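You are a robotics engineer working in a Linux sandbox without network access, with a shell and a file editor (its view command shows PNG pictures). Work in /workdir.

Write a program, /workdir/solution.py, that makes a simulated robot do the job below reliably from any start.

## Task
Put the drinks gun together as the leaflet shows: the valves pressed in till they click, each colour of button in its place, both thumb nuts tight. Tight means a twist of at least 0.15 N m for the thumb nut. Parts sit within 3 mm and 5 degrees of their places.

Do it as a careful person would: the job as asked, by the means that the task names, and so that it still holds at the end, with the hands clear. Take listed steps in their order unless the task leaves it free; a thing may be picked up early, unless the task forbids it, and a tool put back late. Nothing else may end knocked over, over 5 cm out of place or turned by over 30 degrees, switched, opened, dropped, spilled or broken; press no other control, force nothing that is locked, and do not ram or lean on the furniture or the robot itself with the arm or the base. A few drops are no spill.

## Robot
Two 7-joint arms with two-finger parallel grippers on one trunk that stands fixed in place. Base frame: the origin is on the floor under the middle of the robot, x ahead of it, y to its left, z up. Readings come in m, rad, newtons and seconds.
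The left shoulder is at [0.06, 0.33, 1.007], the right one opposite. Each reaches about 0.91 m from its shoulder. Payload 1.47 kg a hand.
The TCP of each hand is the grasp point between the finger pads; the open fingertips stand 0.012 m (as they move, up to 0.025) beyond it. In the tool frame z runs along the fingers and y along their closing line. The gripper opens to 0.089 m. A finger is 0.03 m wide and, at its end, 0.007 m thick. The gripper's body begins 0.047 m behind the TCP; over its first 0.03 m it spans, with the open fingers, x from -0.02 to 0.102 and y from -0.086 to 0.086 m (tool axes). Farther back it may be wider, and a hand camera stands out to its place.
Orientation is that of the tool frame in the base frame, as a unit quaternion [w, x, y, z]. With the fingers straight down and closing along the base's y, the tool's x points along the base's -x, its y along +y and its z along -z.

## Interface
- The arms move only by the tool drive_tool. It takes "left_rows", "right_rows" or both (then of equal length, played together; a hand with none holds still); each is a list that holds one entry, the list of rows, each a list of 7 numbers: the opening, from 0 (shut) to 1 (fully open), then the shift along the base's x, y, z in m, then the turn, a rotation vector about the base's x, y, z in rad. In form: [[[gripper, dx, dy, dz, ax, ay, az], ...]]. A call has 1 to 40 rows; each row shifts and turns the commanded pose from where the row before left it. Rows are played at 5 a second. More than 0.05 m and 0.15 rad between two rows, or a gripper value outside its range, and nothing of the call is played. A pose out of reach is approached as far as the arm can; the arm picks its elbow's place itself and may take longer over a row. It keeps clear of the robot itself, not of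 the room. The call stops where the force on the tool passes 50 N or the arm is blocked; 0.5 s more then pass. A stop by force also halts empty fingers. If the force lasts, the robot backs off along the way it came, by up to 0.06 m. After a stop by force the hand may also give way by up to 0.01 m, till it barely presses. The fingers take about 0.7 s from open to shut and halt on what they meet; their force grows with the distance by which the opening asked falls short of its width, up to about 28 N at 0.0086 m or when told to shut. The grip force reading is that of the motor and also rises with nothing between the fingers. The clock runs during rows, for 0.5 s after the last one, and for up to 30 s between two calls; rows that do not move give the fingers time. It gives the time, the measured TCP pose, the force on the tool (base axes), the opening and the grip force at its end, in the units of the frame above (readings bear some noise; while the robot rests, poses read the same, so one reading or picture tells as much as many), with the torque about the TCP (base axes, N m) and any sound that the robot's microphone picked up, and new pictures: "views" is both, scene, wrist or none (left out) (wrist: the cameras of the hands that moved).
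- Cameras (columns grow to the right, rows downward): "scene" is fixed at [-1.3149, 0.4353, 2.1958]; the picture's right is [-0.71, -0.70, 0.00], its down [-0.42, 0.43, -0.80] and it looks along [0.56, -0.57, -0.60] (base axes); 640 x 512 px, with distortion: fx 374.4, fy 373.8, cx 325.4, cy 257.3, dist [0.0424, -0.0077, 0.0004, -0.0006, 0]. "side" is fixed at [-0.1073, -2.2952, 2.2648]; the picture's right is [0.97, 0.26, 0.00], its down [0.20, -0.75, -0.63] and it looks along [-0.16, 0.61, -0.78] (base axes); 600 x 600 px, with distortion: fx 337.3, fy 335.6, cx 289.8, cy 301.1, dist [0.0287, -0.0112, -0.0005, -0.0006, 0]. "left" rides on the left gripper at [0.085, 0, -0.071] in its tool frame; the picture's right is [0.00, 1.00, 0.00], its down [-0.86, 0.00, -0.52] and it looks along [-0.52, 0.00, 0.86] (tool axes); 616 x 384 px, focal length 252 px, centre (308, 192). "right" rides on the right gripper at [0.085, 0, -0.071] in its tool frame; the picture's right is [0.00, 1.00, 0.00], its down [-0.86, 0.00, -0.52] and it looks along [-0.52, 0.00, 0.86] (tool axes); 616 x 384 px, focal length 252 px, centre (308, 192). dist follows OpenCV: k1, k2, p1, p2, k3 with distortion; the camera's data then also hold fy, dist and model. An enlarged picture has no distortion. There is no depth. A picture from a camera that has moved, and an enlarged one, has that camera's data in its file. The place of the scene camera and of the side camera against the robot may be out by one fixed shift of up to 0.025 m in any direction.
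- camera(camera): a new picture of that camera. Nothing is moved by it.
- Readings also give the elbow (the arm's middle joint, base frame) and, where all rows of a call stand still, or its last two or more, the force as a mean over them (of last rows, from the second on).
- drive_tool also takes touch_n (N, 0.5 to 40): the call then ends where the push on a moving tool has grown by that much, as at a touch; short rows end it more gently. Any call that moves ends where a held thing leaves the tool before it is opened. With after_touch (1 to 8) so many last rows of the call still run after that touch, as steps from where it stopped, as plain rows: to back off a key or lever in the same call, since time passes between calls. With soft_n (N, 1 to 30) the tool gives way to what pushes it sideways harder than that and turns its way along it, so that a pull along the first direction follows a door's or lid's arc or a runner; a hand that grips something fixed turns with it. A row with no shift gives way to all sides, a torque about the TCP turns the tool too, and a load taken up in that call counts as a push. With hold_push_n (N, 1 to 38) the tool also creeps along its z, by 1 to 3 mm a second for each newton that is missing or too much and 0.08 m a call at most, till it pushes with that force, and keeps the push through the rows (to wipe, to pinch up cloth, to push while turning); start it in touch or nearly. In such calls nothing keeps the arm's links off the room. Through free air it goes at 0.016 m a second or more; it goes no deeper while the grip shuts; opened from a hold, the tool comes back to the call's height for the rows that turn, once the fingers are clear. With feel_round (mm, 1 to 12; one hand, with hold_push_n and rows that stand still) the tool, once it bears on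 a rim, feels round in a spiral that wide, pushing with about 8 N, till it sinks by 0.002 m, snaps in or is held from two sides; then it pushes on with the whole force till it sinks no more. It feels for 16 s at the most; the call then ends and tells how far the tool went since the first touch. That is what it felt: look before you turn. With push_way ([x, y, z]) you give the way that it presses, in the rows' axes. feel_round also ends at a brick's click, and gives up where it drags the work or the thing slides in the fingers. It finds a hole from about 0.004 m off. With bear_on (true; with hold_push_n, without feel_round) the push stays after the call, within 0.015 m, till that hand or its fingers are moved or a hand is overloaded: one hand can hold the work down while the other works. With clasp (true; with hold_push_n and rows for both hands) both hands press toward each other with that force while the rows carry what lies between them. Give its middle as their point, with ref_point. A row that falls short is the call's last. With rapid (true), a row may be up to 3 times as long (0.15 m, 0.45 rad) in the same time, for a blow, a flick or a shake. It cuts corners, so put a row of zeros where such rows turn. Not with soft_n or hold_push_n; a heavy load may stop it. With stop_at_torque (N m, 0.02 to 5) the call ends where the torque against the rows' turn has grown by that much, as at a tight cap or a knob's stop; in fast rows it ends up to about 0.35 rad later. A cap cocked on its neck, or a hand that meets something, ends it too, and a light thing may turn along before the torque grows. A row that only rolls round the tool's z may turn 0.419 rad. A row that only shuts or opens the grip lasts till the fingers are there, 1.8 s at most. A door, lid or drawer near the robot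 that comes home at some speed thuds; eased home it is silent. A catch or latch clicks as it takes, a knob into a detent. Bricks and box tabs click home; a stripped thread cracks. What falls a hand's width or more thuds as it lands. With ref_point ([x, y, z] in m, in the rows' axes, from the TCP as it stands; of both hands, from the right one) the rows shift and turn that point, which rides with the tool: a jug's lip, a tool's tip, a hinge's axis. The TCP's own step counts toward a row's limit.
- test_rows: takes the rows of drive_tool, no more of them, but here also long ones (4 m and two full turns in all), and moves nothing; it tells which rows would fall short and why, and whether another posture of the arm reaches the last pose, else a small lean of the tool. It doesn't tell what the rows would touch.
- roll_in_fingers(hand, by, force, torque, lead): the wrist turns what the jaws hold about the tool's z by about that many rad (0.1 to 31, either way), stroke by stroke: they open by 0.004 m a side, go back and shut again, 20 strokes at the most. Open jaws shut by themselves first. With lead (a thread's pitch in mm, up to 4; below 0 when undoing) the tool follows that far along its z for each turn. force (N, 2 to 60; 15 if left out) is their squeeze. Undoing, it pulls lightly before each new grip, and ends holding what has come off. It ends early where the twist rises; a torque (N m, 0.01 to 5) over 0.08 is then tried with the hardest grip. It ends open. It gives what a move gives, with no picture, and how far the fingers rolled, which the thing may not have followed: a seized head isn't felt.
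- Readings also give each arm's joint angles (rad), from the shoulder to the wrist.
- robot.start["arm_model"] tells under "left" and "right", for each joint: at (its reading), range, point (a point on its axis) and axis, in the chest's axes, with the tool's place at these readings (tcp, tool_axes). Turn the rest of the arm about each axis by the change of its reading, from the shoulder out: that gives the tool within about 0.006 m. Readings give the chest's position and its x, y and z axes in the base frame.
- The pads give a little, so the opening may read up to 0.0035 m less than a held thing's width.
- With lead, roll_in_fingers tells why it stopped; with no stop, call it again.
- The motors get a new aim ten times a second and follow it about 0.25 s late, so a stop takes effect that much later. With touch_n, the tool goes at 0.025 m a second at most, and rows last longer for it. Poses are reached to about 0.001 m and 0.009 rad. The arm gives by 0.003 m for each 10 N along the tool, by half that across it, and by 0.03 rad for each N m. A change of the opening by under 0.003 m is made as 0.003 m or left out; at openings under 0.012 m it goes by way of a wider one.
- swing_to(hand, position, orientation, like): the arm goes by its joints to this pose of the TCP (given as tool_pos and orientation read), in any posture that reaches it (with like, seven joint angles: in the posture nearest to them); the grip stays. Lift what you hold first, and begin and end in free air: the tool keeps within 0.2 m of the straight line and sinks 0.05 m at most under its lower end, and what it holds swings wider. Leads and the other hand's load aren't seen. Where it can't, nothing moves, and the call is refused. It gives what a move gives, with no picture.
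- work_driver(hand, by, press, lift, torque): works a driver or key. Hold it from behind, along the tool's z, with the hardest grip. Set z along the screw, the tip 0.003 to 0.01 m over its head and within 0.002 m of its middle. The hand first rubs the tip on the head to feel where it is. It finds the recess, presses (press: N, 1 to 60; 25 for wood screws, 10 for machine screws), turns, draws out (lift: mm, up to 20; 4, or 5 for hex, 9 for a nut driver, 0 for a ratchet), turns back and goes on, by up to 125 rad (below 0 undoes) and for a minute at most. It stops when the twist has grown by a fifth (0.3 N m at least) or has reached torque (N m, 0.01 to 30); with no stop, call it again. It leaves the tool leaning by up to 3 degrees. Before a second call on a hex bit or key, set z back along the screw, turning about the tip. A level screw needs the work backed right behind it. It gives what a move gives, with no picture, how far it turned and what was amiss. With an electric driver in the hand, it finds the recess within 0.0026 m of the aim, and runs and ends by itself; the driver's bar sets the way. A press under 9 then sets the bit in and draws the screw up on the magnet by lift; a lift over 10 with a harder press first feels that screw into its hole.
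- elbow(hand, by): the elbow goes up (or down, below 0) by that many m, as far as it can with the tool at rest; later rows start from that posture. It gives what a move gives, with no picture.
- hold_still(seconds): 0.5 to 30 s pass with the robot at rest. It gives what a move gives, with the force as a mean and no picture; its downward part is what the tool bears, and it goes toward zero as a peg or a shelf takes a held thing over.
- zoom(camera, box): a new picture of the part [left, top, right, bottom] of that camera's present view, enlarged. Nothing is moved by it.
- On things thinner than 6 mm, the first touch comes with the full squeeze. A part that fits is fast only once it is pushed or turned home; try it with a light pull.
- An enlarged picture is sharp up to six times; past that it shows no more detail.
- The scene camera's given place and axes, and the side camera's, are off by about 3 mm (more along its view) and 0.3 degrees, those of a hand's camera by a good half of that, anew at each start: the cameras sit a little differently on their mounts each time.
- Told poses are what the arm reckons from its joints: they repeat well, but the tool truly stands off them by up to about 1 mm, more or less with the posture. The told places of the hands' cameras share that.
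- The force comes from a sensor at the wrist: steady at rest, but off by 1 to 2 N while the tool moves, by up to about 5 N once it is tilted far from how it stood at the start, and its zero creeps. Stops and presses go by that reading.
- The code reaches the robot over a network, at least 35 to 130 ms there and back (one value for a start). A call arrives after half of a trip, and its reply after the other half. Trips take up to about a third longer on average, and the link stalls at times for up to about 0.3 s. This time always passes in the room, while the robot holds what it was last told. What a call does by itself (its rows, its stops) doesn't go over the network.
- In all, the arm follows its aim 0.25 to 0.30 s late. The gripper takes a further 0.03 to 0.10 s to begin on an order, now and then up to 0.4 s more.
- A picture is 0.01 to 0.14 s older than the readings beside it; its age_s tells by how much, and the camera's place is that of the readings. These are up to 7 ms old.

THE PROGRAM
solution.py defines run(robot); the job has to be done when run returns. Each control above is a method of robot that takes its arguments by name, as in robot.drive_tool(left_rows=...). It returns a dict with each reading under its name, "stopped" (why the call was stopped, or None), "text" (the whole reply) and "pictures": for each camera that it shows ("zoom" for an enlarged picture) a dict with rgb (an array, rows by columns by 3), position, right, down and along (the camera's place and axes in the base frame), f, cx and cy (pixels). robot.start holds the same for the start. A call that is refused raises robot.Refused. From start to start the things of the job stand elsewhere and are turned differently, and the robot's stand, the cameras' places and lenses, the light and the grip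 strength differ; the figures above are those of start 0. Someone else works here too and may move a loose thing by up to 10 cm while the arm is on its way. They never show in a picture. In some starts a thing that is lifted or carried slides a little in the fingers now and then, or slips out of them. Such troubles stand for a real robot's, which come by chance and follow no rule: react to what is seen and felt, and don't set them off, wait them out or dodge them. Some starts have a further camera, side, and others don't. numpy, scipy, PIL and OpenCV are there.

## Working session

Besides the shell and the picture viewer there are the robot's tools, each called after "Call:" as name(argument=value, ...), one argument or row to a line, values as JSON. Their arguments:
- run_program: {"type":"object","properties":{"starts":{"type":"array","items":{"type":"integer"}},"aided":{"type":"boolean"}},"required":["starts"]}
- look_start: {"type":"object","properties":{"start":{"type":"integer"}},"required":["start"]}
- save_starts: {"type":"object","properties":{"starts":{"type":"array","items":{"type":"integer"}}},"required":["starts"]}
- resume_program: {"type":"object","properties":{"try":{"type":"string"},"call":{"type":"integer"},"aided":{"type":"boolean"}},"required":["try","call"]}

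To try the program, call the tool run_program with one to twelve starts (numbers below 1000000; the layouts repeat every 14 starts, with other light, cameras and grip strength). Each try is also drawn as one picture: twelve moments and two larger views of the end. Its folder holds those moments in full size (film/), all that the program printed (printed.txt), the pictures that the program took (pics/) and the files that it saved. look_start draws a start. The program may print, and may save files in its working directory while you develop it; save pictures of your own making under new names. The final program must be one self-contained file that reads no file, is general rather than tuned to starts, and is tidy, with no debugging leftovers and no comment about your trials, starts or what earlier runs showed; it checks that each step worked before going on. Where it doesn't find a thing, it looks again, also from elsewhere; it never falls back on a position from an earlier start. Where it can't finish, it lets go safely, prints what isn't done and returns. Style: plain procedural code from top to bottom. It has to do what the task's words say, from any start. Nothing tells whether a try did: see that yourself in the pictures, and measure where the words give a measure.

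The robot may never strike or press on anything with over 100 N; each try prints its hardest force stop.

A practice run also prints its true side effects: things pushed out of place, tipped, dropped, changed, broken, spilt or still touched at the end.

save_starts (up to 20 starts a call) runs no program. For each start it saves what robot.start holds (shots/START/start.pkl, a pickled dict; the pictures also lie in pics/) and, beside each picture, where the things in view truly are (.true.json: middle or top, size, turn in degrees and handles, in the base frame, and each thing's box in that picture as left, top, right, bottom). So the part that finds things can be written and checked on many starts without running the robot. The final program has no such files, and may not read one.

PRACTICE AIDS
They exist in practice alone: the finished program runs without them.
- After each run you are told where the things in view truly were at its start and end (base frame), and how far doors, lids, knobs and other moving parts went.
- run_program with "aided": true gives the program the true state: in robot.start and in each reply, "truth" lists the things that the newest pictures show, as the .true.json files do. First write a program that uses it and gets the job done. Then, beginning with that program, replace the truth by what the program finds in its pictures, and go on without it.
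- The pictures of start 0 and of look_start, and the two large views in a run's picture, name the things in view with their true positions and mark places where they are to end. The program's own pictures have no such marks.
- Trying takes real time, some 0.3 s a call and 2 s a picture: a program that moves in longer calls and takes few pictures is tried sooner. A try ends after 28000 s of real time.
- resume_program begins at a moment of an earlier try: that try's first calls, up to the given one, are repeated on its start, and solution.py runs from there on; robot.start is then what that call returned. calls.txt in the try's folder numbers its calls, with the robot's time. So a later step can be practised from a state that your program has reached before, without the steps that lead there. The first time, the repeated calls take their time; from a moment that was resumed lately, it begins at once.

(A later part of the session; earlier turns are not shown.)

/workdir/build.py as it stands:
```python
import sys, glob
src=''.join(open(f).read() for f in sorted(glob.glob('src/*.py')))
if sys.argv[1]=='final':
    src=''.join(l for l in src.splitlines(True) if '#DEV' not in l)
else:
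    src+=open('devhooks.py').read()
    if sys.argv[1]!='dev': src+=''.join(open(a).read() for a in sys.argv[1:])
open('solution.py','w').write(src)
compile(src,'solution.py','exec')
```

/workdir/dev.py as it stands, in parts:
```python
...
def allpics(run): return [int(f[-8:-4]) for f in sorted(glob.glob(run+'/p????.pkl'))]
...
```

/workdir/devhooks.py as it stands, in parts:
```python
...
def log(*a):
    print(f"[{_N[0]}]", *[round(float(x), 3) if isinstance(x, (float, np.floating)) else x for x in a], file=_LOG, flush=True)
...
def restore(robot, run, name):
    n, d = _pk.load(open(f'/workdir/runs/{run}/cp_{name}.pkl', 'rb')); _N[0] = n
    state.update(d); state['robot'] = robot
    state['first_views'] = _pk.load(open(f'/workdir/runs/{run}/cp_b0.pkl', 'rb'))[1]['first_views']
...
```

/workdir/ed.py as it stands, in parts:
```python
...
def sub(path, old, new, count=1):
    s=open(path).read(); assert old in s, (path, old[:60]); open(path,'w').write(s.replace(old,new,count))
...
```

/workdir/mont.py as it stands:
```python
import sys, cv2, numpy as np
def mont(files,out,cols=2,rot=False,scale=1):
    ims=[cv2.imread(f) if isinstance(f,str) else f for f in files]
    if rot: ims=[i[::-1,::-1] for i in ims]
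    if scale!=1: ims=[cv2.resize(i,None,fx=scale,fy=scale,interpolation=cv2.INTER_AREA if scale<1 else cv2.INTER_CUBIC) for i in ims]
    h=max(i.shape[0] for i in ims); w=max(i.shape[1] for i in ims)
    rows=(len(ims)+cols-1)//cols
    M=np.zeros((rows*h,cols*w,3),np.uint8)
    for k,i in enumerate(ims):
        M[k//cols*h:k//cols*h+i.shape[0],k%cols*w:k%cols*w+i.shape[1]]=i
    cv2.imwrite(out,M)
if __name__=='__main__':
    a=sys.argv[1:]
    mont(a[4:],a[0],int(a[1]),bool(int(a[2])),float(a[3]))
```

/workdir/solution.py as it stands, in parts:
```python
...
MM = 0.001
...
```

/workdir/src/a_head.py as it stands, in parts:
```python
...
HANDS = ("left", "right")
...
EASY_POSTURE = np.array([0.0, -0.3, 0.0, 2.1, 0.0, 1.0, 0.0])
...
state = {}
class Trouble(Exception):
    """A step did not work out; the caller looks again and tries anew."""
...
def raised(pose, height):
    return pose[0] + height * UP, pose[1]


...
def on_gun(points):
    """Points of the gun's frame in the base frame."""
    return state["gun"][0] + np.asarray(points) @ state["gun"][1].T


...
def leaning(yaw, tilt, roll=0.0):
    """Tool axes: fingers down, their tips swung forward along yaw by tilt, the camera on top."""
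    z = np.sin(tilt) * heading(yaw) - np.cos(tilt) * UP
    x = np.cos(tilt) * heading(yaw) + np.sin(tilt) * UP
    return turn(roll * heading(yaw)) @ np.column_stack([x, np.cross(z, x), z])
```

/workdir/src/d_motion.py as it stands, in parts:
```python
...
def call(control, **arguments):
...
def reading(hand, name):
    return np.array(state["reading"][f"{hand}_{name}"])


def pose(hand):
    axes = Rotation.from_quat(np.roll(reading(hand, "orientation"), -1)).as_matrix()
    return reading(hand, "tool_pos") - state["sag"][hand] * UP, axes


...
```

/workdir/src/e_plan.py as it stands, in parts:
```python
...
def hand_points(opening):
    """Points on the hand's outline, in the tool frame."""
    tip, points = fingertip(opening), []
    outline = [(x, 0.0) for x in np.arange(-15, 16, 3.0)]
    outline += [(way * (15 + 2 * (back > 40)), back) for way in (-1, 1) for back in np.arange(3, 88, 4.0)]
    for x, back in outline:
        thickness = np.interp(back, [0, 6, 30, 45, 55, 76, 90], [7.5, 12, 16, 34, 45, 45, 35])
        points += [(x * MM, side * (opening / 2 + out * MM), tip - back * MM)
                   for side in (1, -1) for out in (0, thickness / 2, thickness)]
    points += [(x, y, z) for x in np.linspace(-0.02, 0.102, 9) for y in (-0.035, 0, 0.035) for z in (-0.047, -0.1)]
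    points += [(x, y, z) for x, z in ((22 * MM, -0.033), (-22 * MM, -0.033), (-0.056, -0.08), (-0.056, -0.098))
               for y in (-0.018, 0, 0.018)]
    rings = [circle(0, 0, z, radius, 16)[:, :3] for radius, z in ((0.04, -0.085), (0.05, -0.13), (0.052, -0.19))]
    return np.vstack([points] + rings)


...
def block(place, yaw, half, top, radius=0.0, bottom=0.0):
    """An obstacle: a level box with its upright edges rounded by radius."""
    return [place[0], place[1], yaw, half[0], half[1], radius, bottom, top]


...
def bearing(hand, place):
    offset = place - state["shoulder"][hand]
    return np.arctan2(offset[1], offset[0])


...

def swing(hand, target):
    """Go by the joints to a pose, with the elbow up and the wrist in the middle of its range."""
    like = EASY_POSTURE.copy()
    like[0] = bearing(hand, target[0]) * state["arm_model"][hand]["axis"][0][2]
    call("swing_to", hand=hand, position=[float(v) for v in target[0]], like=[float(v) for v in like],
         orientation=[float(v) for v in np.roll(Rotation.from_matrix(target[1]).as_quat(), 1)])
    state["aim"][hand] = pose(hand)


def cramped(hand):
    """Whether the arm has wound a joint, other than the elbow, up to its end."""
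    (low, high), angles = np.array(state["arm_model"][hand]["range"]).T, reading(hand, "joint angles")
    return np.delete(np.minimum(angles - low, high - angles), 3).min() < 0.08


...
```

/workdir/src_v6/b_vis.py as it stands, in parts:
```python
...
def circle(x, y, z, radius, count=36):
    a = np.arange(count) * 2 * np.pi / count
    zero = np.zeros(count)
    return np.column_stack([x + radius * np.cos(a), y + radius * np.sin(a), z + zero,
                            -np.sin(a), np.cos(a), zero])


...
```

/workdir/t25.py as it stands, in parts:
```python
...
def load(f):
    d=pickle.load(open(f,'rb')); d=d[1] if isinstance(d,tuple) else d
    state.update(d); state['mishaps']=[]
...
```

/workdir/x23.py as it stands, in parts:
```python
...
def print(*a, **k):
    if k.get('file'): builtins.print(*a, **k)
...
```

```bash
cd /workdir && python3 - <<'E'
from ed import sub, block
sub('src/e_plan.py','''    rings = [circle(0, 0, z, radius, 16)[:, :3] for radius, z in ((0.04, -0.085), (0.05, -0.13), (0.052, -0.19))]
    return np.vstack([points] + rings)
''','''    wrist = [circle(0, 0, -back, np.interp(back, [0.085, 0.13, 0.19, 0.235], [0.04, 0.05, 0.052, 0.07]), 16)[:, :3]
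             for back in np.linspace(0.085, 0.235, 8)]
    return np.vstack([points] + wrist)
''')
E
awk 'length>120 && !/#DEV/' src/*.py; python3 build.py x23.py
```

```text
(no output)
```

Call:
run_program(
  starts=[10,13,2,7],
  aided=true,
)

```text
start 10: the program crashed; ended at 194 s after 158 calls; force stops 0; side effects: gun nut is still touched; picture: runs/047_start10/film.png
truly, at the start (base frame, m): red button middle [0.636, -0.136, 0.738], turned -111.0 degrees; yellow button middle [0.51, -0.053, 0.738], turned -83.0 degrees; green button middle [0.602, -0.043, 0.738], turned -57.0 degrees; orange button middle [0.529, -0.159, 0.738], turned -63.0 degrees; white button middle [0.644, -0.076, 0.738], turned -103.0 degrees; blue button middle [0.677, -0.201, 0.738], turned -90.0 degrees; retainer plate middle [0.774, 0.114, 0.744], turned -92.0 degrees; face plate middle [0.759, -0.088, 0.747], turned -101.0 degrees; valve cartridge middle [0.614, 0.178, 0.749], turned -82.0 degrees; valve cartridge middle [0.62, 0.137, 0.749], turned -82.0 degrees; valve cartridge middle [0.626, 0.095, 0.749], turned -82.0 degrees; valve cartridge middle [0.656, 0.184, 0.749], turned -82.0 degrees; valve cartridge middle [0.662, 0.143, 0.749], turned -82.0 degrees; valve cartridge middle [0.668, 0.101, 0.749], turned -82.0 degrees; thumb nut middle [0.767, 0.243, 0.741], turned -88.0 degrees; thumb nut middle [0.723, -0.191, 0.741], turned -85.0 degrees
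truly, at the end (base frame, m): red button middle [0.636, -0.136, 0.738], turned -111.0 degrees; yellow button middle [0.51, -0.053, 0.738], turned -83.0 degrees; green button middle [0.602, -0.043, 0.738], turned -57.0 degrees; orange button middle [0.529, -0.159, 0.738], turned -63.0 degrees; white button middle [0.644, -0.076, 0.738], turned -103.0 degrees; blue button middle [0.677, -0.201, 0.738], turned -90.0 degrees; retainer plate middle [0.774, 0.114, 0.744], turned -92.0 degrees; face plate middle [0.759, -0.088, 0.747], turned -101.0 degrees; valve cartridge middle [0.614, 0.178, 0.749], turned -82.0 degrees; valve cartridge middle [0.62, 0.137, 0.749], turned -82.0 degrees; valve cartridge middle [0.626, 0.095, 0.749], turned -82.0 degrees; valve cartridge middle [0.656, 0.184, 0.749], turned -82.0 degrees; valve cartridge middle [0.662, 0.143, 0.749], turned -82.0 degrees; valve cartridge middle [0.668, 0.101, 0.749], turned -82.0 degrees; thumb nut middle [0.767, 0.243, 0.741], turned -88.0 degrees; thumb nut middle [0.519, 0.217, 0.814], turned -89.0 degrees
^^^^^^^^^^^^^^^^^^^^^^^^^^^^^^^^^^^^^^^^^^^^^^^^^^^^^^^^^^^^^^^^^
         orientation=[float(v) for v in np.roll(Rotation.from_matrix(target[1]).as_quat(), 1)])
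         ^^^^^^^^^^^^^^^^^^^^^^^^^^^^^^^^^^^^^^^^^^^^^^^^^^^^^^^^^^^^^^^^^^^^^^^^^^^^^^^^^^^^^^
  File "solution.py", line 593, in call
    raise Trouble(f"{control} was refused: {refusal}") from refusal
<run_path>.Trouble: swing_to was refused: it found no way there; nothing moved

During handling of the above exception, another exception occurred:

Traceback (most recent call last):
  File "solution.py", line 591, in call
    reply = getattr(state["robot"], control)(**arguments)
Refused: it found no way there; nothing moved

The above exception was the direct cause of the following exception:

Traceback (most recent call last):
  File "solution.py", line 2172, in run
    builtins.print('FAILED', name, first, t, _N[0]); log('FAILED', name); back_off()
                                                                          ~~~~~~~~^^
  File "solution.py", line 1772, in back_off
    set_down(hand, clear_spot(hand, held.get("end_tilt", np.arctan2(turned[0, 2], -turned[2, 2]))))
    ~~~~~~~~^^^^^^^^^^^^^^^^^^^^^^^^^^^^^^^^^^^^^^^^^^^^^^^^^^^^^^^^^^^^^^^^^^^^^^^^^^^^^^^^^^^^^^^
  File "solution.py", line 1705, in set_down
    travel(hand, raised(target, 0.04))
    ~~~~~~^^^^^^^^^^^^^^^^^^^^^^^^^^^^
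  File "solution.py", line 978, in travel
    swing(hand, over)
    ~~~~~^^^^^^^^^^^^
  File "solution.py", line 921, in swing
    call("swing_to", hand=hand, position=[float(v) for v in target[0]], like=[float(v) for v in like],
    ~~~~^^^^^^^^^^^^^^^^^^^^^^^^^^^^^^^^^^^^^^^^^^^^^^^^^^^^^^^^^^^^^^^^^^^^^^^^^^^^^^^^^^^^^^^^^^^^^^
  File "solution.py", line 593, in call
    raise Trouble(f"{control} was refused: {refusal}") from refusal
<run_path>.Trouble: swing_to was refused: it found no way there; nothing moved

start 13: the program crashed; ended at 599 s after 351 calls; force stops 0; side effects: gun cartridge is still touched; picture: runs/047_start13/film.png
truly, at the start (base frame, m): red button middle [0.419, 0.322, 0.738], turned -83.0 degrees; yellow button middle [0.556, 0.368, 0.738], turned -37.0 degrees; green button middle [0.349, 0.376, 0.738], turned -61.0 degrees; orange button middle [0.541, 0.264, 0.738], turned -75.0 degrees; white button middle [0.518, 0.426, 0.738], turned -28.0 degrees; blue button middle [0.482, 0.324, 0.738], turned -56.0 degrees; retainer plate middle [0.459, 0.623, 0.744], turned -40.0 degrees; face plate middle [0.618, 0.455, 0.747], turned -45.0 degrees; valve cartridge middle [0.266, 0.542, 0.749], turned -42.0 degrees; valve cartridge middle [0.297, 0.514, 0.749], turned -42.0 degrees; valve cartridge middle [0.329, 0.486, 0.749], turned -42.0 degrees; valve cartridge middle [0.294, 0.573, 0.749], turned -42.0 degrees; valve cartridge middle [0.325, 0.545, 0.749], turned -42.0 degrees; valve cartridge middle [0.357, 0.517, 0.749], turned -42.0 degrees; thumb nut middle [0.299, 0.67, 0.741], turned -24.0 degrees; thumb nut middle [0.666, 0.389, 0.741], turned -40.0 degrees
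truly, at the end (base frame, m): red button middle [0.419, 0.322, 0.738], turned -83.0 degrees; yellow button middle [0.556, 0.368, 0.738], turned -37.0 degrees; green button middle [0.349, 0.376, 0.738], turned -61.0 degrees; orange button middle [0.541, 0.264, 0.738], turned -75.0 degrees; white button middle [0.518, 0.426, 0.738], turned -28.0 degrees; blue button middle [0.482, 0.324, 0.738], turned -56.0 degrees; retainer plate middle [0.449, 0.607, 0.744], turned -54.0 degrees; face plate middle [0.618, 0.455, 0.747], turned -45.0 degrees; valve cartridge middle [0.359, 0.624, 0.918], turned -29.0 degrees; valve cartridge middle [0.483, 0.255, 0.745], turned -153.0 degrees; valve cartridge middle [0.329, 0.486, 0.749], turned -42.0 degrees; valve cartridge middle [0.294, 0.573, 0.749], turned -42.0 degrees; valve cartridge middle [0.325, 0.545, 0.749], turned -42.0 degrees; valve cartridge middle [0.357, 0.517, 0.749], turned -42.0 degrees; thumb nut middle [0.299, 0.67, 0.741], turned -24.0 degrees; thumb nut middle [0.376, 0.679, 0.741], turned 34.0 degrees
 in target[0]], like=[float(v) for v in like],
    ~~~~^^^^^^^^^^^^^^^^^^^^^^^^^^^^^^^^^^^^^^^^^^^^^^^^^^^^^^^^^^^^^^^^^^^^^^^^^^^^^^^^^^^^^^^^^^^^^^
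         orientation=[float(v) for v in np.roll(Rotation.from_matrix(target[1]).as_quat(), 1)])
         ^^^^^^^^^^^^^^^^^^^^^^^^^^^^^^^^^^^^^^^^^^^^^^^^^^^^^^^^^^^^^^^^^^^^^^^^^^^^^^^^^^^^^^
  File "solution.py", line 593, in call
    raise Trouble(f"{control} was refused: {refusal}") from refusal
<run_path>.Trouble: swing_to was refused: it found no way there; nothing moved

During handling of the above exception, another exception occurred:

Traceback (most recent call last):
  File "solution.py", line 591, in call
    reply = getattr(state["robot"], control)(**arguments)
Refused: it found no way there; nothing moved

The above exception was the direct cause of the following exception:

Traceback (most recent call last):
  File "solution.py", line 2155, in run
    log('SKIP', t); back_off(); take_stock(); continue
                    ~~~~~~~~^^
  File "solution.py", line 1772, in back_off
    set_down(hand, clear_spot(hand, held.get("end_tilt", np.arctan2(turned[0, 2], -turned[2, 2]))))
    ~~~~~~~~^^^^^^^^^^^^^^^^^^^^^^^^^^^^^^^^^^^^^^^^^^^^^^^^^^^^^^^^^^^^^^^^^^^^^^^^^^^^^^^^^^^^^^^
  File "solution.py", line 1705, in set_down
    travel(hand, raised(target, 0.04))
    ~~~~~~^^^^^^^^^^^^^^^^^^^^^^^^^^^^
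  File "solution.py", line 978, in travel
    swing(hand, over)
    ~~~~~^^^^^^^^^^^^
  File "solution.py", line 921, in swing
    call("swing_to", hand=hand, position=[float(v) for v in target[0]], like=[float(v) for v in like],
    ~~~~^^^^^^^^^^^^^^^^^^^^^^^^^^^^^^^^^^^^^^^^^^^^^^^^^^^^^^^^^^^^^^^^^^^^^^^^^^^^^^^^^^^^^^^^^^^^^^
  File "solution.py", line 593, in call
    raise Trouble(f"{control} was refused: {refusal}") from refusal
<run_path>.Trouble: swing_to was refused: it found no way there; nothing moved

start 2: the program ran to its end; ended at 1407 s after 847 calls; force stops 0; side effects: none; picture: runs/047_start2/film.png
truly, at the start (base frame, m): red button middle [0.649, -0.148, 0.738], turned -98.0 degrees; yellow button middle [0.566, -0.196, 0.738], turned -73.0 degrees; green button middle [0.606, -0.048, 0.738], turned -119.0 degrees; orange button middle [0.554, -0.078, 0.738], turned -68.0 degrees; white button middle [0.638, -0.108, 0.738], turned -73.0 degrees; blue button middle [0.697, -0.11, 0.738], turned -84.0 degrees; retainer plate middle [0.719, 0.118, 0.744], turned -88.0 degrees; face plate middle [0.792, -0.116, 0.747], turned -91.0 degrees; valve cartridge middle [0.528, 0.203, 0.749], turned -63.0 degrees; valve cartridge middle [0.547, 0.166, 0.749], turned -63.0 degrees; valve cartridge middle [0.566, 0.129, 0.749], turned -63.0 degrees; valve cartridge middle [0.565, 0.222, 0.749], turned -63.0 degrees; valve cartridge middle [0.584, 0.185, 0.749], turned -63.0 degrees; valve cartridge middle [0.603, 0.148, 0.749], turned -63.0 degrees; thumb nut middle [0.685, 0.235, 0.741], turned -69.0 degrees; thumb nut middle [0.811, -0.186, 0.741], turned -57.0 degrees
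truly, at the end (base frame, m): red button middle [0.649, -0.148, 0.738], turned -98.0 degrees; yellow button middle [0.566, -0.196, 0.738], turned -73.0 degrees; green button middle [0.52, -0.034, 0.738], turned 133.0 degrees; orange button middle [0.554, -0.078, 0.738], turned -68.0 degrees; white button middle [0.638, -0.108, 0.738], turned -73.0 degrees; retainer plate middle [0.719, 0.118, 0.744], turned -88.0 degrees; face plate middle [0.779, -0.134, 0.747], turned -101.0 degrees; valve cartridge middle [0.528, 0.203, 0.749], turned -63.0 degrees; valve cartridge middle [0.746, 0.214, 0.745], turned -129.0 degrees; valve cartridge middle [0.522, 0.065, 0.745], turned -38.0 degrees; valve cartridge middle [0.565, 0.222, 0.749], turned -63.0 degrees; valve cartridge middle [0.584, 0.185, 0.749], turned -63.0 degrees; valve cartridge middle [0.603, 0.148, 0.749], turned -63.0 degrees; thumb nut middle [0.685, 0.235, 0.741], turned -69.0 degrees; thumb nut middle [0.811, -0.186, 0.741], turned -57.0 degrees; shipping label middle [0.698, 0.355, 0.805], turned -90.0 degrees
OK valve [ 51.  85. -66.] [-0.7  0.7  0. ] 0
OK valve [ 17. 229. -66.] [-0.8 -0.6  0. ] 0
OK green button [ 43. 120. -65.] [ 0. -0. -1.] 0
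FAILED blue button (array([  20., -157.,  -64.]), array([ 0.6,  0.8, -0.1])) it is nowhere to be seen 843

start 7: the program ran to its end; ended at 1416 s after 805 calls; force stops 0; side effects: none; picture: runs/047_start7/film.png
truly, at the start (base frame, m): red button middle [0.637, -0.132, 0.738], turned -81.0 degrees; yellow button middle [0.549, -0.162, 0.738], turned -79.0 degrees; green button middle [0.583, -0.056, 0.738], turned -95.0 degrees; orange button middle [0.754, -0.199, 0.738], turned -108.0 degrees; white button middle [0.633, -0.068, 0.738], turned -96.0 degrees; blue button middle [0.62, -0.191, 0.738], turned -101.0 degrees; retainer plate middle [0.777, 0.129, 0.744], turned -87.0 degrees; face plate middle [0.742, -0.1, 0.747], turned -101.0 degrees; valve cartridge middle [0.618, 0.251, 0.749], turned -90.0 degrees; valve cartridge middle [0.618, 0.209, 0.749], turned -90.0 degrees; valve cartridge middle [0.618, 0.167, 0.749], turned -90.0 degrees; valve cartridge middle [0.66, 0.251, 0.749], turned -90.0 degrees; valve cartridge middle [0.66, 0.209, 0.749], turned -90.0 degrees; valve cartridge middle [0.66, 0.167, 0.749], turned -90.0 degrees; thumb nut middle [0.66, 0.091, 0.741], turned -124.0 degrees; thumb nut middle [0.703, -0.185, 0.741], turned -124.0 degrees
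truly, at the end (base frame, m): red button middle [0.519, -0.034, 0.738], turned 91.0 degrees; yellow button middle [0.549, -0.162, 0.738], turned -78.0 degrees; green button middle [0.545, 0.09, 0.738], turned 47.0 degrees; orange button middle [0.754, -0.199, 0.738], turned -108.0 degrees; white button middle [0.633, -0.068, 0.738], turned -96.0 degrees; blue button middle [0.62, -0.191, 0.738], turned -101.0 degrees; retainer plate middle [0.777, 0.129, 0.744], turned -87.0 degrees; face plate middle [0.742, -0.1, 0.747], turned -101.0 degrees; valve cartridge middle [0.618, 0.251, 0.749], turned -90.0 degrees; valve cartridge middle [0.618, 0.209, 0.749], turned -90.0 degrees; valve cartridge middle [0.521, 0.141, 0.745], turned -142.0 degrees; valve cartridge middle [0.66, 0.251, 0.749], turned -90.0 degrees; valve cartridge middle [0.66, 0.209, 0.749], turned -90.0 degrees; valve cartridge middle [0.547, 0.215, 0.745], turned 147.0 degrees; thumb nut middle [0.621, -0.137, 0.741], turned -155.0 degrees; thumb nut middle [0.521, -0.111, 0.741], turned -84.0 degrees
OK nut [ -30. -227.  -62.] [ 0.  0. -1.] 0
OK valve [ 69. 182. -66.] [-1.   0.1 -0. ] 0
OK valve [-54. 233. -66.] [-0.9 -0.4  0. ] 2
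OK red button [  70. -140.  -64.] [-1.   0.  -0.1] 1
OK green button [ -8. 240. -64.] [-0.9 -0.5 -0.1] 0
OK nut [-53. 225. -62.] [ 0. -0. -1.] 0
```

```bash
cd /workdir && cp final_v2.py solution.py; for s in 10 13 2 7; do echo == $s; grep -E "TROUBLE|SKIP|FAILED|limit|blocked|leant|'touch_n': [45]}.*touch" runs/047_start$s/log.txt | grep -v "  test" | sed 's/ j \[[^]]*\]//' | cut -c1-190; done; cat > t34.py <<'E'
import sys
from dev import *
for r in sorted(glob.glob(sys.argv[1]+'*')):
    out=[]
    for n in allpics(r):
        d=pickle.load(open(f'{r}/p{n:04d}.pkl','rb')); h=d['hand']
        e=(d['tcp']-d['state']['aim'][h][0])/MM; out.append([n,*e])
    out=np.array(out)
    print(r[5:],len(out),'sd',out[:,1:].std(0),'max',np.abs(out[:,1:]).max(0),'wariness',d['state']['wariness'])
E
python3 t34.py runs/047
```

```text
== 10
[122] TROUBLE nut swing_to was refused: it found no way there; nothing moved
[128] TROUBLE nut swing_to was refused: it found no way there; nothing moved
[134] TROUBLE nut swing_to was refused: it found no way there; nothing moved
[140] TROUBLE nut swing_to was refused: it found no way there; nothing moved
[146] TROUBLE nut swing_to was refused: it found no way there; nothing moved
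[146] FAILED nut
== 13
[176] TROUBLE valve it did not stay where it was put
[342] SKIP swing_to was refused: it found no way there; nothing moved
== 2
[181]   drive l 8 {'touch_n': 5} t 273.5 [704.5 249.2 823.2] F [-1.88, -0.43, 2.5] M [0.04, -0.07, 0.02] w 88.3 0.6 stopped in row 8 (left hand): touch
[430] TROUBLE blue button it did not stay where it was put
[470] TROUBLE blue button it did not stay where it was put
[581] TROUBLE blue button it did not stay where it was put
[716] TROUBLE blue button it did not stay where it was put
[843] TROUBLE blue button it is nowhere to be seen
[843] FAILED blue button
== 7
[296]   drive l 9 {'touch_n': 5} t 434.1 [697.  243.9 762.8] F [-0.8, -0.2, 0.6] M [0.0, -0.03, -0.05] w 27.2 0.1 stopped in row 9 (left hand): touch
[296] TROUBLE valve the fingers met something on their way to it
[421]   drive l 9 {'touch_n': 5} t 842.3 [695.2 243.8 766.8] F [-1.2, 0.0, 0.0] M [0.0, -0.07, -0.08] w 17.5 0.1 stopped in row 9 (left hand): touch
[421] TROUBLE valve the fingers met something on their way to it
[569]   drive r 9 {'touch_n': 5} t 1066.8 [ 671.6 -179.8  760.7] F [0.0, 0.3, -1.0] M [-0.06, -0.11, -0.01] w 28.9 0.2 stopped in row 9 (right hand): touch
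[569] TROUBLE red button the fingers met something on their way to it
047_start10 24 sd [0.31 0.24 0.23] max [0.65 0.91 0.58] wariness 1
047_start13 57 sd [0.3  0.22 0.32] max [1.28 0.58 0.92] wariness 1
047_start2 194 sd [0.28 0.27 0.31] max [0.96 0.86 1.18] wariness 4
047_start7 140 sd [0.33 0.29 0.29] max [1.06 1.17 0.92] wariness 16
```

```bash
cd /workdir && F='s/ F .* j / j /; s/left hand would fall short/short/; s/another posture of the arm reaches the last pose/OTHER/; s/, "{.every.*//'; grep REGRIP runs/047_start10/log.txt; sed -n '/^\[115\]/,/^\[134\]/p' runs/047_start10/log.txt | sed "$F" | cut -c1-250; echo; sed -n '/^\[338\]/,$p' runs/047_start13/log.txt | sed "$F" | cut -c1-250; echo; sed -n '/DROP blue/,$p' runs/047_start2/log.txt | grep -E "DROP|SWEEP|REGRIP|TROUBLE|TRUTH" | python3 -c "
import sys,re
for l in sys.stdin:
    if 'TRUTH' in l: print(l.split()[0],re.findall(r'(?:blue b|face p)\[[^]]*\]t\S+',l)); continue
    print(l.rstrip()[:160])"; echo; grep -E "DROP|SWEEP|REGRIP|TROUBLE|TRUTH" runs/047_start13/log.txt | python3 -c "
import sys,re
for l in sys.stdin:
    if 'TRUTH' in l: print(l.split()[0],re.findall(r'(?:retain)\[[^]]*\]t\S+',l)); continue
    print(l.rstrip()[:160])"
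```

```text
[86] REGRIP nut left 16.375 yaw 5.848 tilt 1.1 -0.35 axis [-0.89  0.    0.45] 2 0.013 0.026
[107] REGRIP nut left 0.501 yaw 5.892 tilt 1.2 -0.348 axis [-0.34  0.   -0.94] 2 0.023 0.036
[115]   test ['short: row 3, 4 (row 3: joint 6 at its end (1 is at the shoulder); short by 0.001 m and 0.07 rad; OTHER)']
[116]   test ['short: row 3, 4 (row 3: joint 6 at its end (1 is at the shoulder); short by 0.005 m and 0.175 rad; OTHER)']
[117]   test ['short: row 3, 4 (row 3: joint 6, 7 at its end (1 is at the shoulder); short by 0.005 m and 0.192 rad; OTHER)']
[118]   test ['every row is in reach'
[119]   test ['every row is in reach'
[120]   drive l 15  t 167.4 [537.3 211.9 803.1] j [-2.77 -1.32  2.59  0.6  -2.65 -1.65  2.96] 
[121]   drive l 6  t 168.5 [535.3 212.2 835.9] j [-2.85 -1.24  2.92  0.6  -2.95 -1.66  3.06] left hand out of reach, approached as far as the arm can: row 2 (row 2: joint 6, 7 at its end (1 is at the shoulder); short by 0.017 m and 0.0 rad)
[122]   test ['short: row 1, 2 (row 1: joint 6, 7 at its end (1 is at the shoulder); short by 0.098 m and 0.0 rad; OTHER)']
[122] TROUBLE nut swing_to was refused: it found no way there; nothing moved
[123]   drive l 10 {'touch_n': 12} t 170.1 [533.5 213.  853.5] j [-2.83 -1.18  2.9   0.65 -2.94 -1.66  3.05] left hand out of reach, approached as far as the arm can: row 5 (row 5: joint 6, 7 at its end (1 is at the shoulder); short by 0.005 m and 0.
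[124]   test ['every row is in reach'
[125]   test ['every row is in reach'
[126]   drive l 4  t 172.6 [536.6 211.3 801.8] j [-2.83 -1.3   2.85  0.59 -2.87 -1.62  3.05] 
[127]   drive l 6  t 173.6 [534.5 211.8 844.3] j [-2.81 -1.21  2.8   0.64 -2.85 -1.66  3.03] left hand out of reach, approached as far as the arm can: row 2 (row 2: joint 6, 7 at its end (1 is at the shoulder); short by 0.009 m and 0.0 rad)
[128]   test ['short: row 1, 2 (row 1: joint 6, 7 at its end (1 is at the shoulder); short by 0.097 m and 0.0 rad; OTHER)']
[128] TROUBLE nut swing_to was refused: it found no way there; nothing moved
[129]   drive l 10 {'touch_n': 12} t 175.3 [532.9 212.6 860.5] j [-2.81 -1.17  2.79  0.67 -2.85 -1.67  3.02] left hand out of reach, approached as far as the arm can: row 5 (row 5: joint 6, 7 at its end (1 is at the shoulder); short by 0.006 m and 0.
[130]   test ['every row is in reach'
[131]   test ['every row is in reach'
[132]   drive l 4  t 177.7 [537.2 212.  802.1] j [-2.81 -1.3   2.74  0.6  -2.79 -1.62  3.  ] 
[133]   drive l 6  t 178.7 [535.1 212.  843.9] j [-2.84 -1.21  2.9   0.63 -2.94 -1.66  3.06] left hand out of reach, approached as far as the arm can: row 2 (row 2: joint 6, 7 at its end (1 is at the shoulder); short by 0.009 m and 0.0 rad)
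[134]   test ['short: row 1, 2 (row 1: joint 6, 7 at its end (1 is at the shoulder); short by 0.098 m and 0.0 rad; OTHER)']

[338]   drive l 1  t 585.7 [277.7 549.  777.8] j [-2.89 -0.73  1.79  2.4  -2.11 -0.87  1.83] 
[339]   drive l 7  t 587.7 [278.1 549.  818.1] j [-2.79 -0.71  1.66  2.37 -2.21 -0.95  1.92] 
[340]   test ['short: row 4 (row 4: joint 2, 7 at its end (1 is at the shoulder); short by 0.035 m and 0.401 rad; OTHER)']
[341]   drive l 5  t 589.8 [278.2 549.  953.9] j [-2.58 -0.7   1.29  2.17 -2.44 -1.29  2.07] 
[342]   test ['short: row 3, 4 (row 3: joint 2, 7 at its end (1 is at the shoulder); short by 0.027 m and 0.314 rad; OTHER)']
[342] SKIP swing_to was refused: it found no way there; nothing moved
[343]   drive l 10 {'touch_n': 12} t 592.6 [277.9 549.  998.7] j [-2.57 -0.7   1.21  2.07 -2.48 -1.4   2.1 ] 
[344]   test ['every row is in reach'
[345]   test ['every row is in reach'
[346]   drive l 10  t 597.4 [367.7 634.4 813.6] j [-3.06 -1.25  1.65  1.87 -1.86 -1.41  2.17] 
[347]   drive l 8  t 599.0 [369.  632.8 945.9] j [-3.06 -0.93  1.61  1.67 -2.21 -1.47  2.37] left hand out of reach, approached as far as the arm can: row 5 (row 5: joint 1 at its end (1 is at the shoulder); short by 0.009 m and 0.017 rad)
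[348]   test ['short: row 1, 2 (row 1: joint 1 at its end (1 is at the shoulder); short by 0.078 m and 0.017 rad; OTHER)']

[391] DROP blue button [  72. -169.  -44.]
[417] ['blue b[0.777, -0.142, 0.739]t97y-46.0', 'face p[0.792, -0.116, 0.747]t0y-91.0']
[417] SWEEP blue button right 44.735 [ -7.76 -28.98   0.  ] 0.003 yaw 1.309 0.565 2 2
[430] TROUBLE blue button it did not stay where it was put
[457] ['blue b[0.777, -0.143, 0.739]t95y-43.0', 'face p[0.791, -0.118, 0.747]t0y-91.0']
[457] SWEEP blue button right 51.882 [ -7.76 -28.98   0.  ] 0.003 yaw 1.309 0.565 2 2
[470] TROUBLE blue button it did not stay where it was put
[568] ['blue b[0.776, -0.145, 0.739]t95y-44.0', 'face p[0.791, -0.118, 0.747]t0y-91.0']
[568] SWEEP blue button right 38.184 [-22.5  -38.97   0.  ] 0.003 yaw 1.047 0.565 2 2
[581] TROUBLE blue button it did not stay where it was put
[703] ['blue b[0.778, -0.147, 0.739]t95y-44.0', 'face p[0.791, -0.118, 0.747]t0y-92.0']
[703] SWEEP blue button right 29.663 [-31.82 -31.82   0.  ] 0.003 yaw -0.785 0.296 2 2
[716] TROUBLE blue button it did not stay where it was put
[843] ['blue b[0.77, -0.157, 0.738]t0y-5.0', 'face p[0.779, -0.134, 0.747]t0y-101.0']
[843] TROUBLE blue button it is nowhere to be seen

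[59] DROP nut [ 16. 250. -48.]
[87] ['retain[0.459, 0.623, 0.744]t0y-40.0']
[88] REGRIP nut left 2.73 yaw 1.946 tilt 0.95 -0.242 axis [-0.24  0.   -0.97] 2 0.023 0.036
[137] DROP valve [ 73. 120. -49.]
[163] ['retain[0.459, 0.623, 0.744]t0y-40.0']
[163] SWEEP valve left 34.822 [ 23.33 -23.33   0.  ] 0.0 yaw 0.785 0.565 2 2
[176] TROUBLE valve it did not stay where it was put
[209] ['retain[0.458, 0.621, 0.744]t0y-41.0']
[210] REGRIP valve left 26.965 yaw -0.001 tilt 0.75 0.767 axis [ 0.72 -0.    0.69] 2 0.012 0.025
[247] REGRIP valve left 12.965 yaw 5.223 tilt 0.0 -0.04 axis [-1.   -0.    0.04] 2 0.014 0.027
[282] REGRIP valve left 4.639 yaw 6.098 tilt 1.1 -0.35 axis [-0.45 -0.   -0.9 ] 2 0.01 0.023
```

```bash
cd /workdir && sed -n '119,125p' runs/047_start10/calls.txt; sed -n '339,345p' runs/047_start13/calls.txt; python3 - <<'E'
from ed import sub, block
block('src/e_plan.py','swing','''def swing(hand, target):
    """Go by the joints to a pose, with the elbow up and the wrist in the middle of its range if there is a way."""
    easy, angles = EASY_POSTURE.copy(), reading(hand, "joint angles")
    easy[0] = bearing(hand, target[0]) * state["arm_model"][hand]["axis"][0][2]
    postures = [{"like": like.tolist()} for like in (easy, np.append(angles[:4], easy[4:]))] + [{}]
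    for posture in postures:
        with contextlib.suppress(Trouble):
            call("swing_to", hand=hand, position=target[0].tolist(),
                 orientation=np.roll(Rotation.from_matrix(target[1]).as_quat(), 1).tolist(), **posture)
            state["aim"][hand] = pose(hand)
            log("  swung", postures.index(posture))  #DEV
            return
    raise Trouble(f"the {hand} arm found no way to where it was sent")
''')
E
cat > x24.py <<'E'


def run(robot):
    r, n = ('047_start10', 112) if robot.start['clock'] < 300 else ('047_start13', 340)
    import glob
    f = [f for f in sorted(glob.glob(f'/workdir/runs/{r}/p????.pkl')) if int(f[-8:-4]) <= n][-1]
    restore(robot, r, 'b0'); state.update(_pk.load(open(f, 'rb'))['state']); state['reading'] = robot.start
    for h in HANDS: state['aim'][h] = pose(h)
    hand = 'left'; state['jaws'][hand] = 0.0
    place, axes = pose(hand)
    if n == 112: goals = [(np.array([0.537, 0.212, 0.954]), axes)]
    else: goals = [(on_gun([0.0, 0.2, 0.15]), leaning(0.8, 1.0))]
    for g in goals:
        try: swing(hand, g); print('ok', reading(hand, 'joint angles'), reading(hand, 'opening'))
        except Trouble as t: print(t)
        try: swing(hand, raised(g, 0.03)); print('ok', reading(hand, 'joint angles'))
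        except Trouble as t: print(t)
    print(open('log.txt').read()[-900:])
E
python3 build.py x24.py
```

```text
119 163.4 s test_rows
120 167.4 s drive_tool
121 168.5 s drive_tool
122 168.6 s test_rows
123 170.1 s drive_tool
124 171.2 s test_rows
125 171.3 s test_rows
339 587.7 s drive_tool
340 588.0 s test_rows
341 589.8 s drive_tool
342 590.0 s test_rows
343 592.6 s drive_tool
344 594.6 s test_rows
345 594.7 s test_rows
```

Call:
resume_program(
  try="047_start10",
  call=121,
)

```text
start 10: the program ran to its end; ended at 169 s after 6 calls; force stops 0; side effects: gun nut is still touched; picture: runs/048_start10/film.png
truly, at the start (base frame, m): red button middle [0.636, -0.136, 0.738], turned -111.0 degrees; yellow button middle [0.51, -0.053, 0.738], turned -83.0 degrees; green button middle [0.602, -0.043, 0.738], turned -57.0 degrees; orange button middle [0.529, -0.159, 0.738], turned -63.0 degrees; white button middle [0.644, -0.076, 0.738], turned -103.0 degrees; blue button middle [0.677, -0.201, 0.738], turned -90.0 degrees; retainer plate middle [0.774, 0.114, 0.744], turned -92.0 degrees; face plate middle [0.759, -0.088, 0.747], turned -101.0 degrees; valve cartridge middle [0.614, 0.178, 0.749], turned -82.0 degrees; valve cartridge middle [0.62, 0.137, 0.749], turned -82.0 degrees; valve cartridge middle [0.626, 0.095, 0.749], turned -82.0 degrees; valve cartridge middle [0.656, 0.184, 0.749], turned -82.0 degrees; valve cartridge middle [0.662, 0.143, 0.749], turned -82.0 degrees; valve cartridge middle [0.668, 0.101, 0.749], turned -82.0 degrees; thumb nut middle [0.767, 0.243, 0.741], turned -88.0 degrees; thumb nut middle [0.723, -0.191, 0.741], turned -85.0 degrees
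truly, at the end (base frame, m): red button middle [0.636, -0.136, 0.738], turned -111.0 degrees; yellow button middle [0.51, -0.053, 0.738], turned -83.0 degrees; green button middle [0.602, -0.043, 0.738], turned -57.0 degrees; orange button middle [0.529, -0.159, 0.738], turned -63.0 degrees; white button middle [0.644, -0.076, 0.738], turned -103.0 degrees; blue button middle [0.677, -0.201, 0.738], turned -90.0 degrees; retainer plate middle [0.774, 0.114, 0.744], turned -92.0 degrees; face plate middle [0.759, -0.088, 0.747], turned -101.0 degrees; valve cartridge middle [0.614, 0.178, 0.749], turned -82.0 degrees; valve cartridge middle [0.62, 0.137, 0.749], turned -82.0 degrees; valve cartridge middle [0.626, 0.095, 0.749], turned -82.0 degrees; valve cartridge middle [0.656, 0.184, 0.749], turned -82.0 degrees; valve cartridge middle [0.662, 0.143, 0.749], turned -82.0 degrees; valve cartridge middle [0.668, 0.101, 0.749], turned -82.0 degrees; thumb nut middle [0.767, 0.243, 0.741], turned -88.0 degrees; thumb nut middle [0.519, 0.216, 0.814], turned -89.0 degrees
the left arm found no way to where it was sent
the left arm found no way to where it was sent
```

Call:
resume_program(
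  try="047_start13",
  call=341,
)

```text
start 13: the program ran to its end; ended at 596 s after 4 calls; force stops 0; side effects: gun cartridge is still touched; picture: runs/049_start13/film.png
truly, at the start (base frame, m): red button middle [0.419, 0.322, 0.738], turned -83.0 degrees; yellow button middle [0.556, 0.368, 0.738], turned -37.0 degrees; green button middle [0.349, 0.376, 0.738], turned -61.0 degrees; orange button middle [0.541, 0.264, 0.738], turned -75.0 degrees; white button middle [0.518, 0.426, 0.738], turned -28.0 degrees; blue button middle [0.482, 0.324, 0.738], turned -56.0 degrees; retainer plate middle [0.459, 0.623, 0.744], turned -40.0 degrees; face plate middle [0.618, 0.455, 0.747], turned -45.0 degrees; valve cartridge middle [0.266, 0.542, 0.749], turned -42.0 degrees; valve cartridge middle [0.297, 0.514, 0.749], turned -42.0 degrees; valve cartridge middle [0.329, 0.486, 0.749], turned -42.0 degrees; valve cartridge middle [0.294, 0.573, 0.749], turned -42.0 degrees; valve cartridge middle [0.325, 0.545, 0.749], turned -42.0 degrees; valve cartridge middle [0.357, 0.517, 0.749], turned -42.0 degrees; thumb nut middle [0.299, 0.67, 0.741], turned -24.0 degrees; thumb nut middle [0.666, 0.389, 0.741], turned -40.0 degrees
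truly, at the end (base frame, m): red button middle [0.419, 0.322, 0.738], turned -83.0 degrees; yellow button middle [0.556, 0.368, 0.738], turned -37.0 degrees; green button middle [0.349, 0.376, 0.738], turned -61.0 degrees; orange button middle [0.541, 0.264, 0.738], turned -75.0 degrees; white button middle [0.518, 0.426, 0.738], turned -28.0 degrees; blue button middle [0.482, 0.324, 0.738], turned -56.0 degrees; retainer plate middle [0.451, 0.606, 0.744], turned -57.0 degrees; face plate middle [0.618, 0.455, 0.747], turned -45.0 degrees; valve cartridge middle [0.394, 0.697, 0.956], turned -34.0 degrees; valve cartridge middle [0.484, 0.255, 0.745], turned -152.0 degrees; valve cartridge middle [0.329, 0.486, 0.749], turned -42.0 degrees; valve cartridge middle [0.294, 0.573, 0.749], turned -42.0 degrees; valve cartridge middle [0.325, 0.545, 0.749], turned -42.0 degrees; valve cartridge middle [0.357, 0.517, 0.749], turned -42.0 degrees; thumb nut middle [0.299, 0.67, 0.741], turned -24.0 degrees; thumb nut middle [0.376, 0.679, 0.741], turned 34.0 degrees
ok [-2.08 -0.22  1.06  2.79 -0.51 -0.64  0.46] 0.0096
ok [-0.7  -0.23 -0.17  2.81 -0.08 -0.44  0.01]
[35]   swing l 0  t 593.5 [382.3 686.1 953.8] F [0.3, 0.0, -0.2] M [0.04, 0.04, 0.01] w 9.6 28.0 j [-2.08 -0.22  1.06  2.79 -0.51 -0.64  0.46] 
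[35]   swung 2
[36]   swing l 0  t 595.9 [382.7 685.7 983.6] F [0.2, 0.1, -0.2] M [0.03, 0.03, 0.0] w 9.6 28.9 j [-0.7  -0.23 -0.17  2.81 -0.08 -0.44  0.01] 
[36]   swung 0
```

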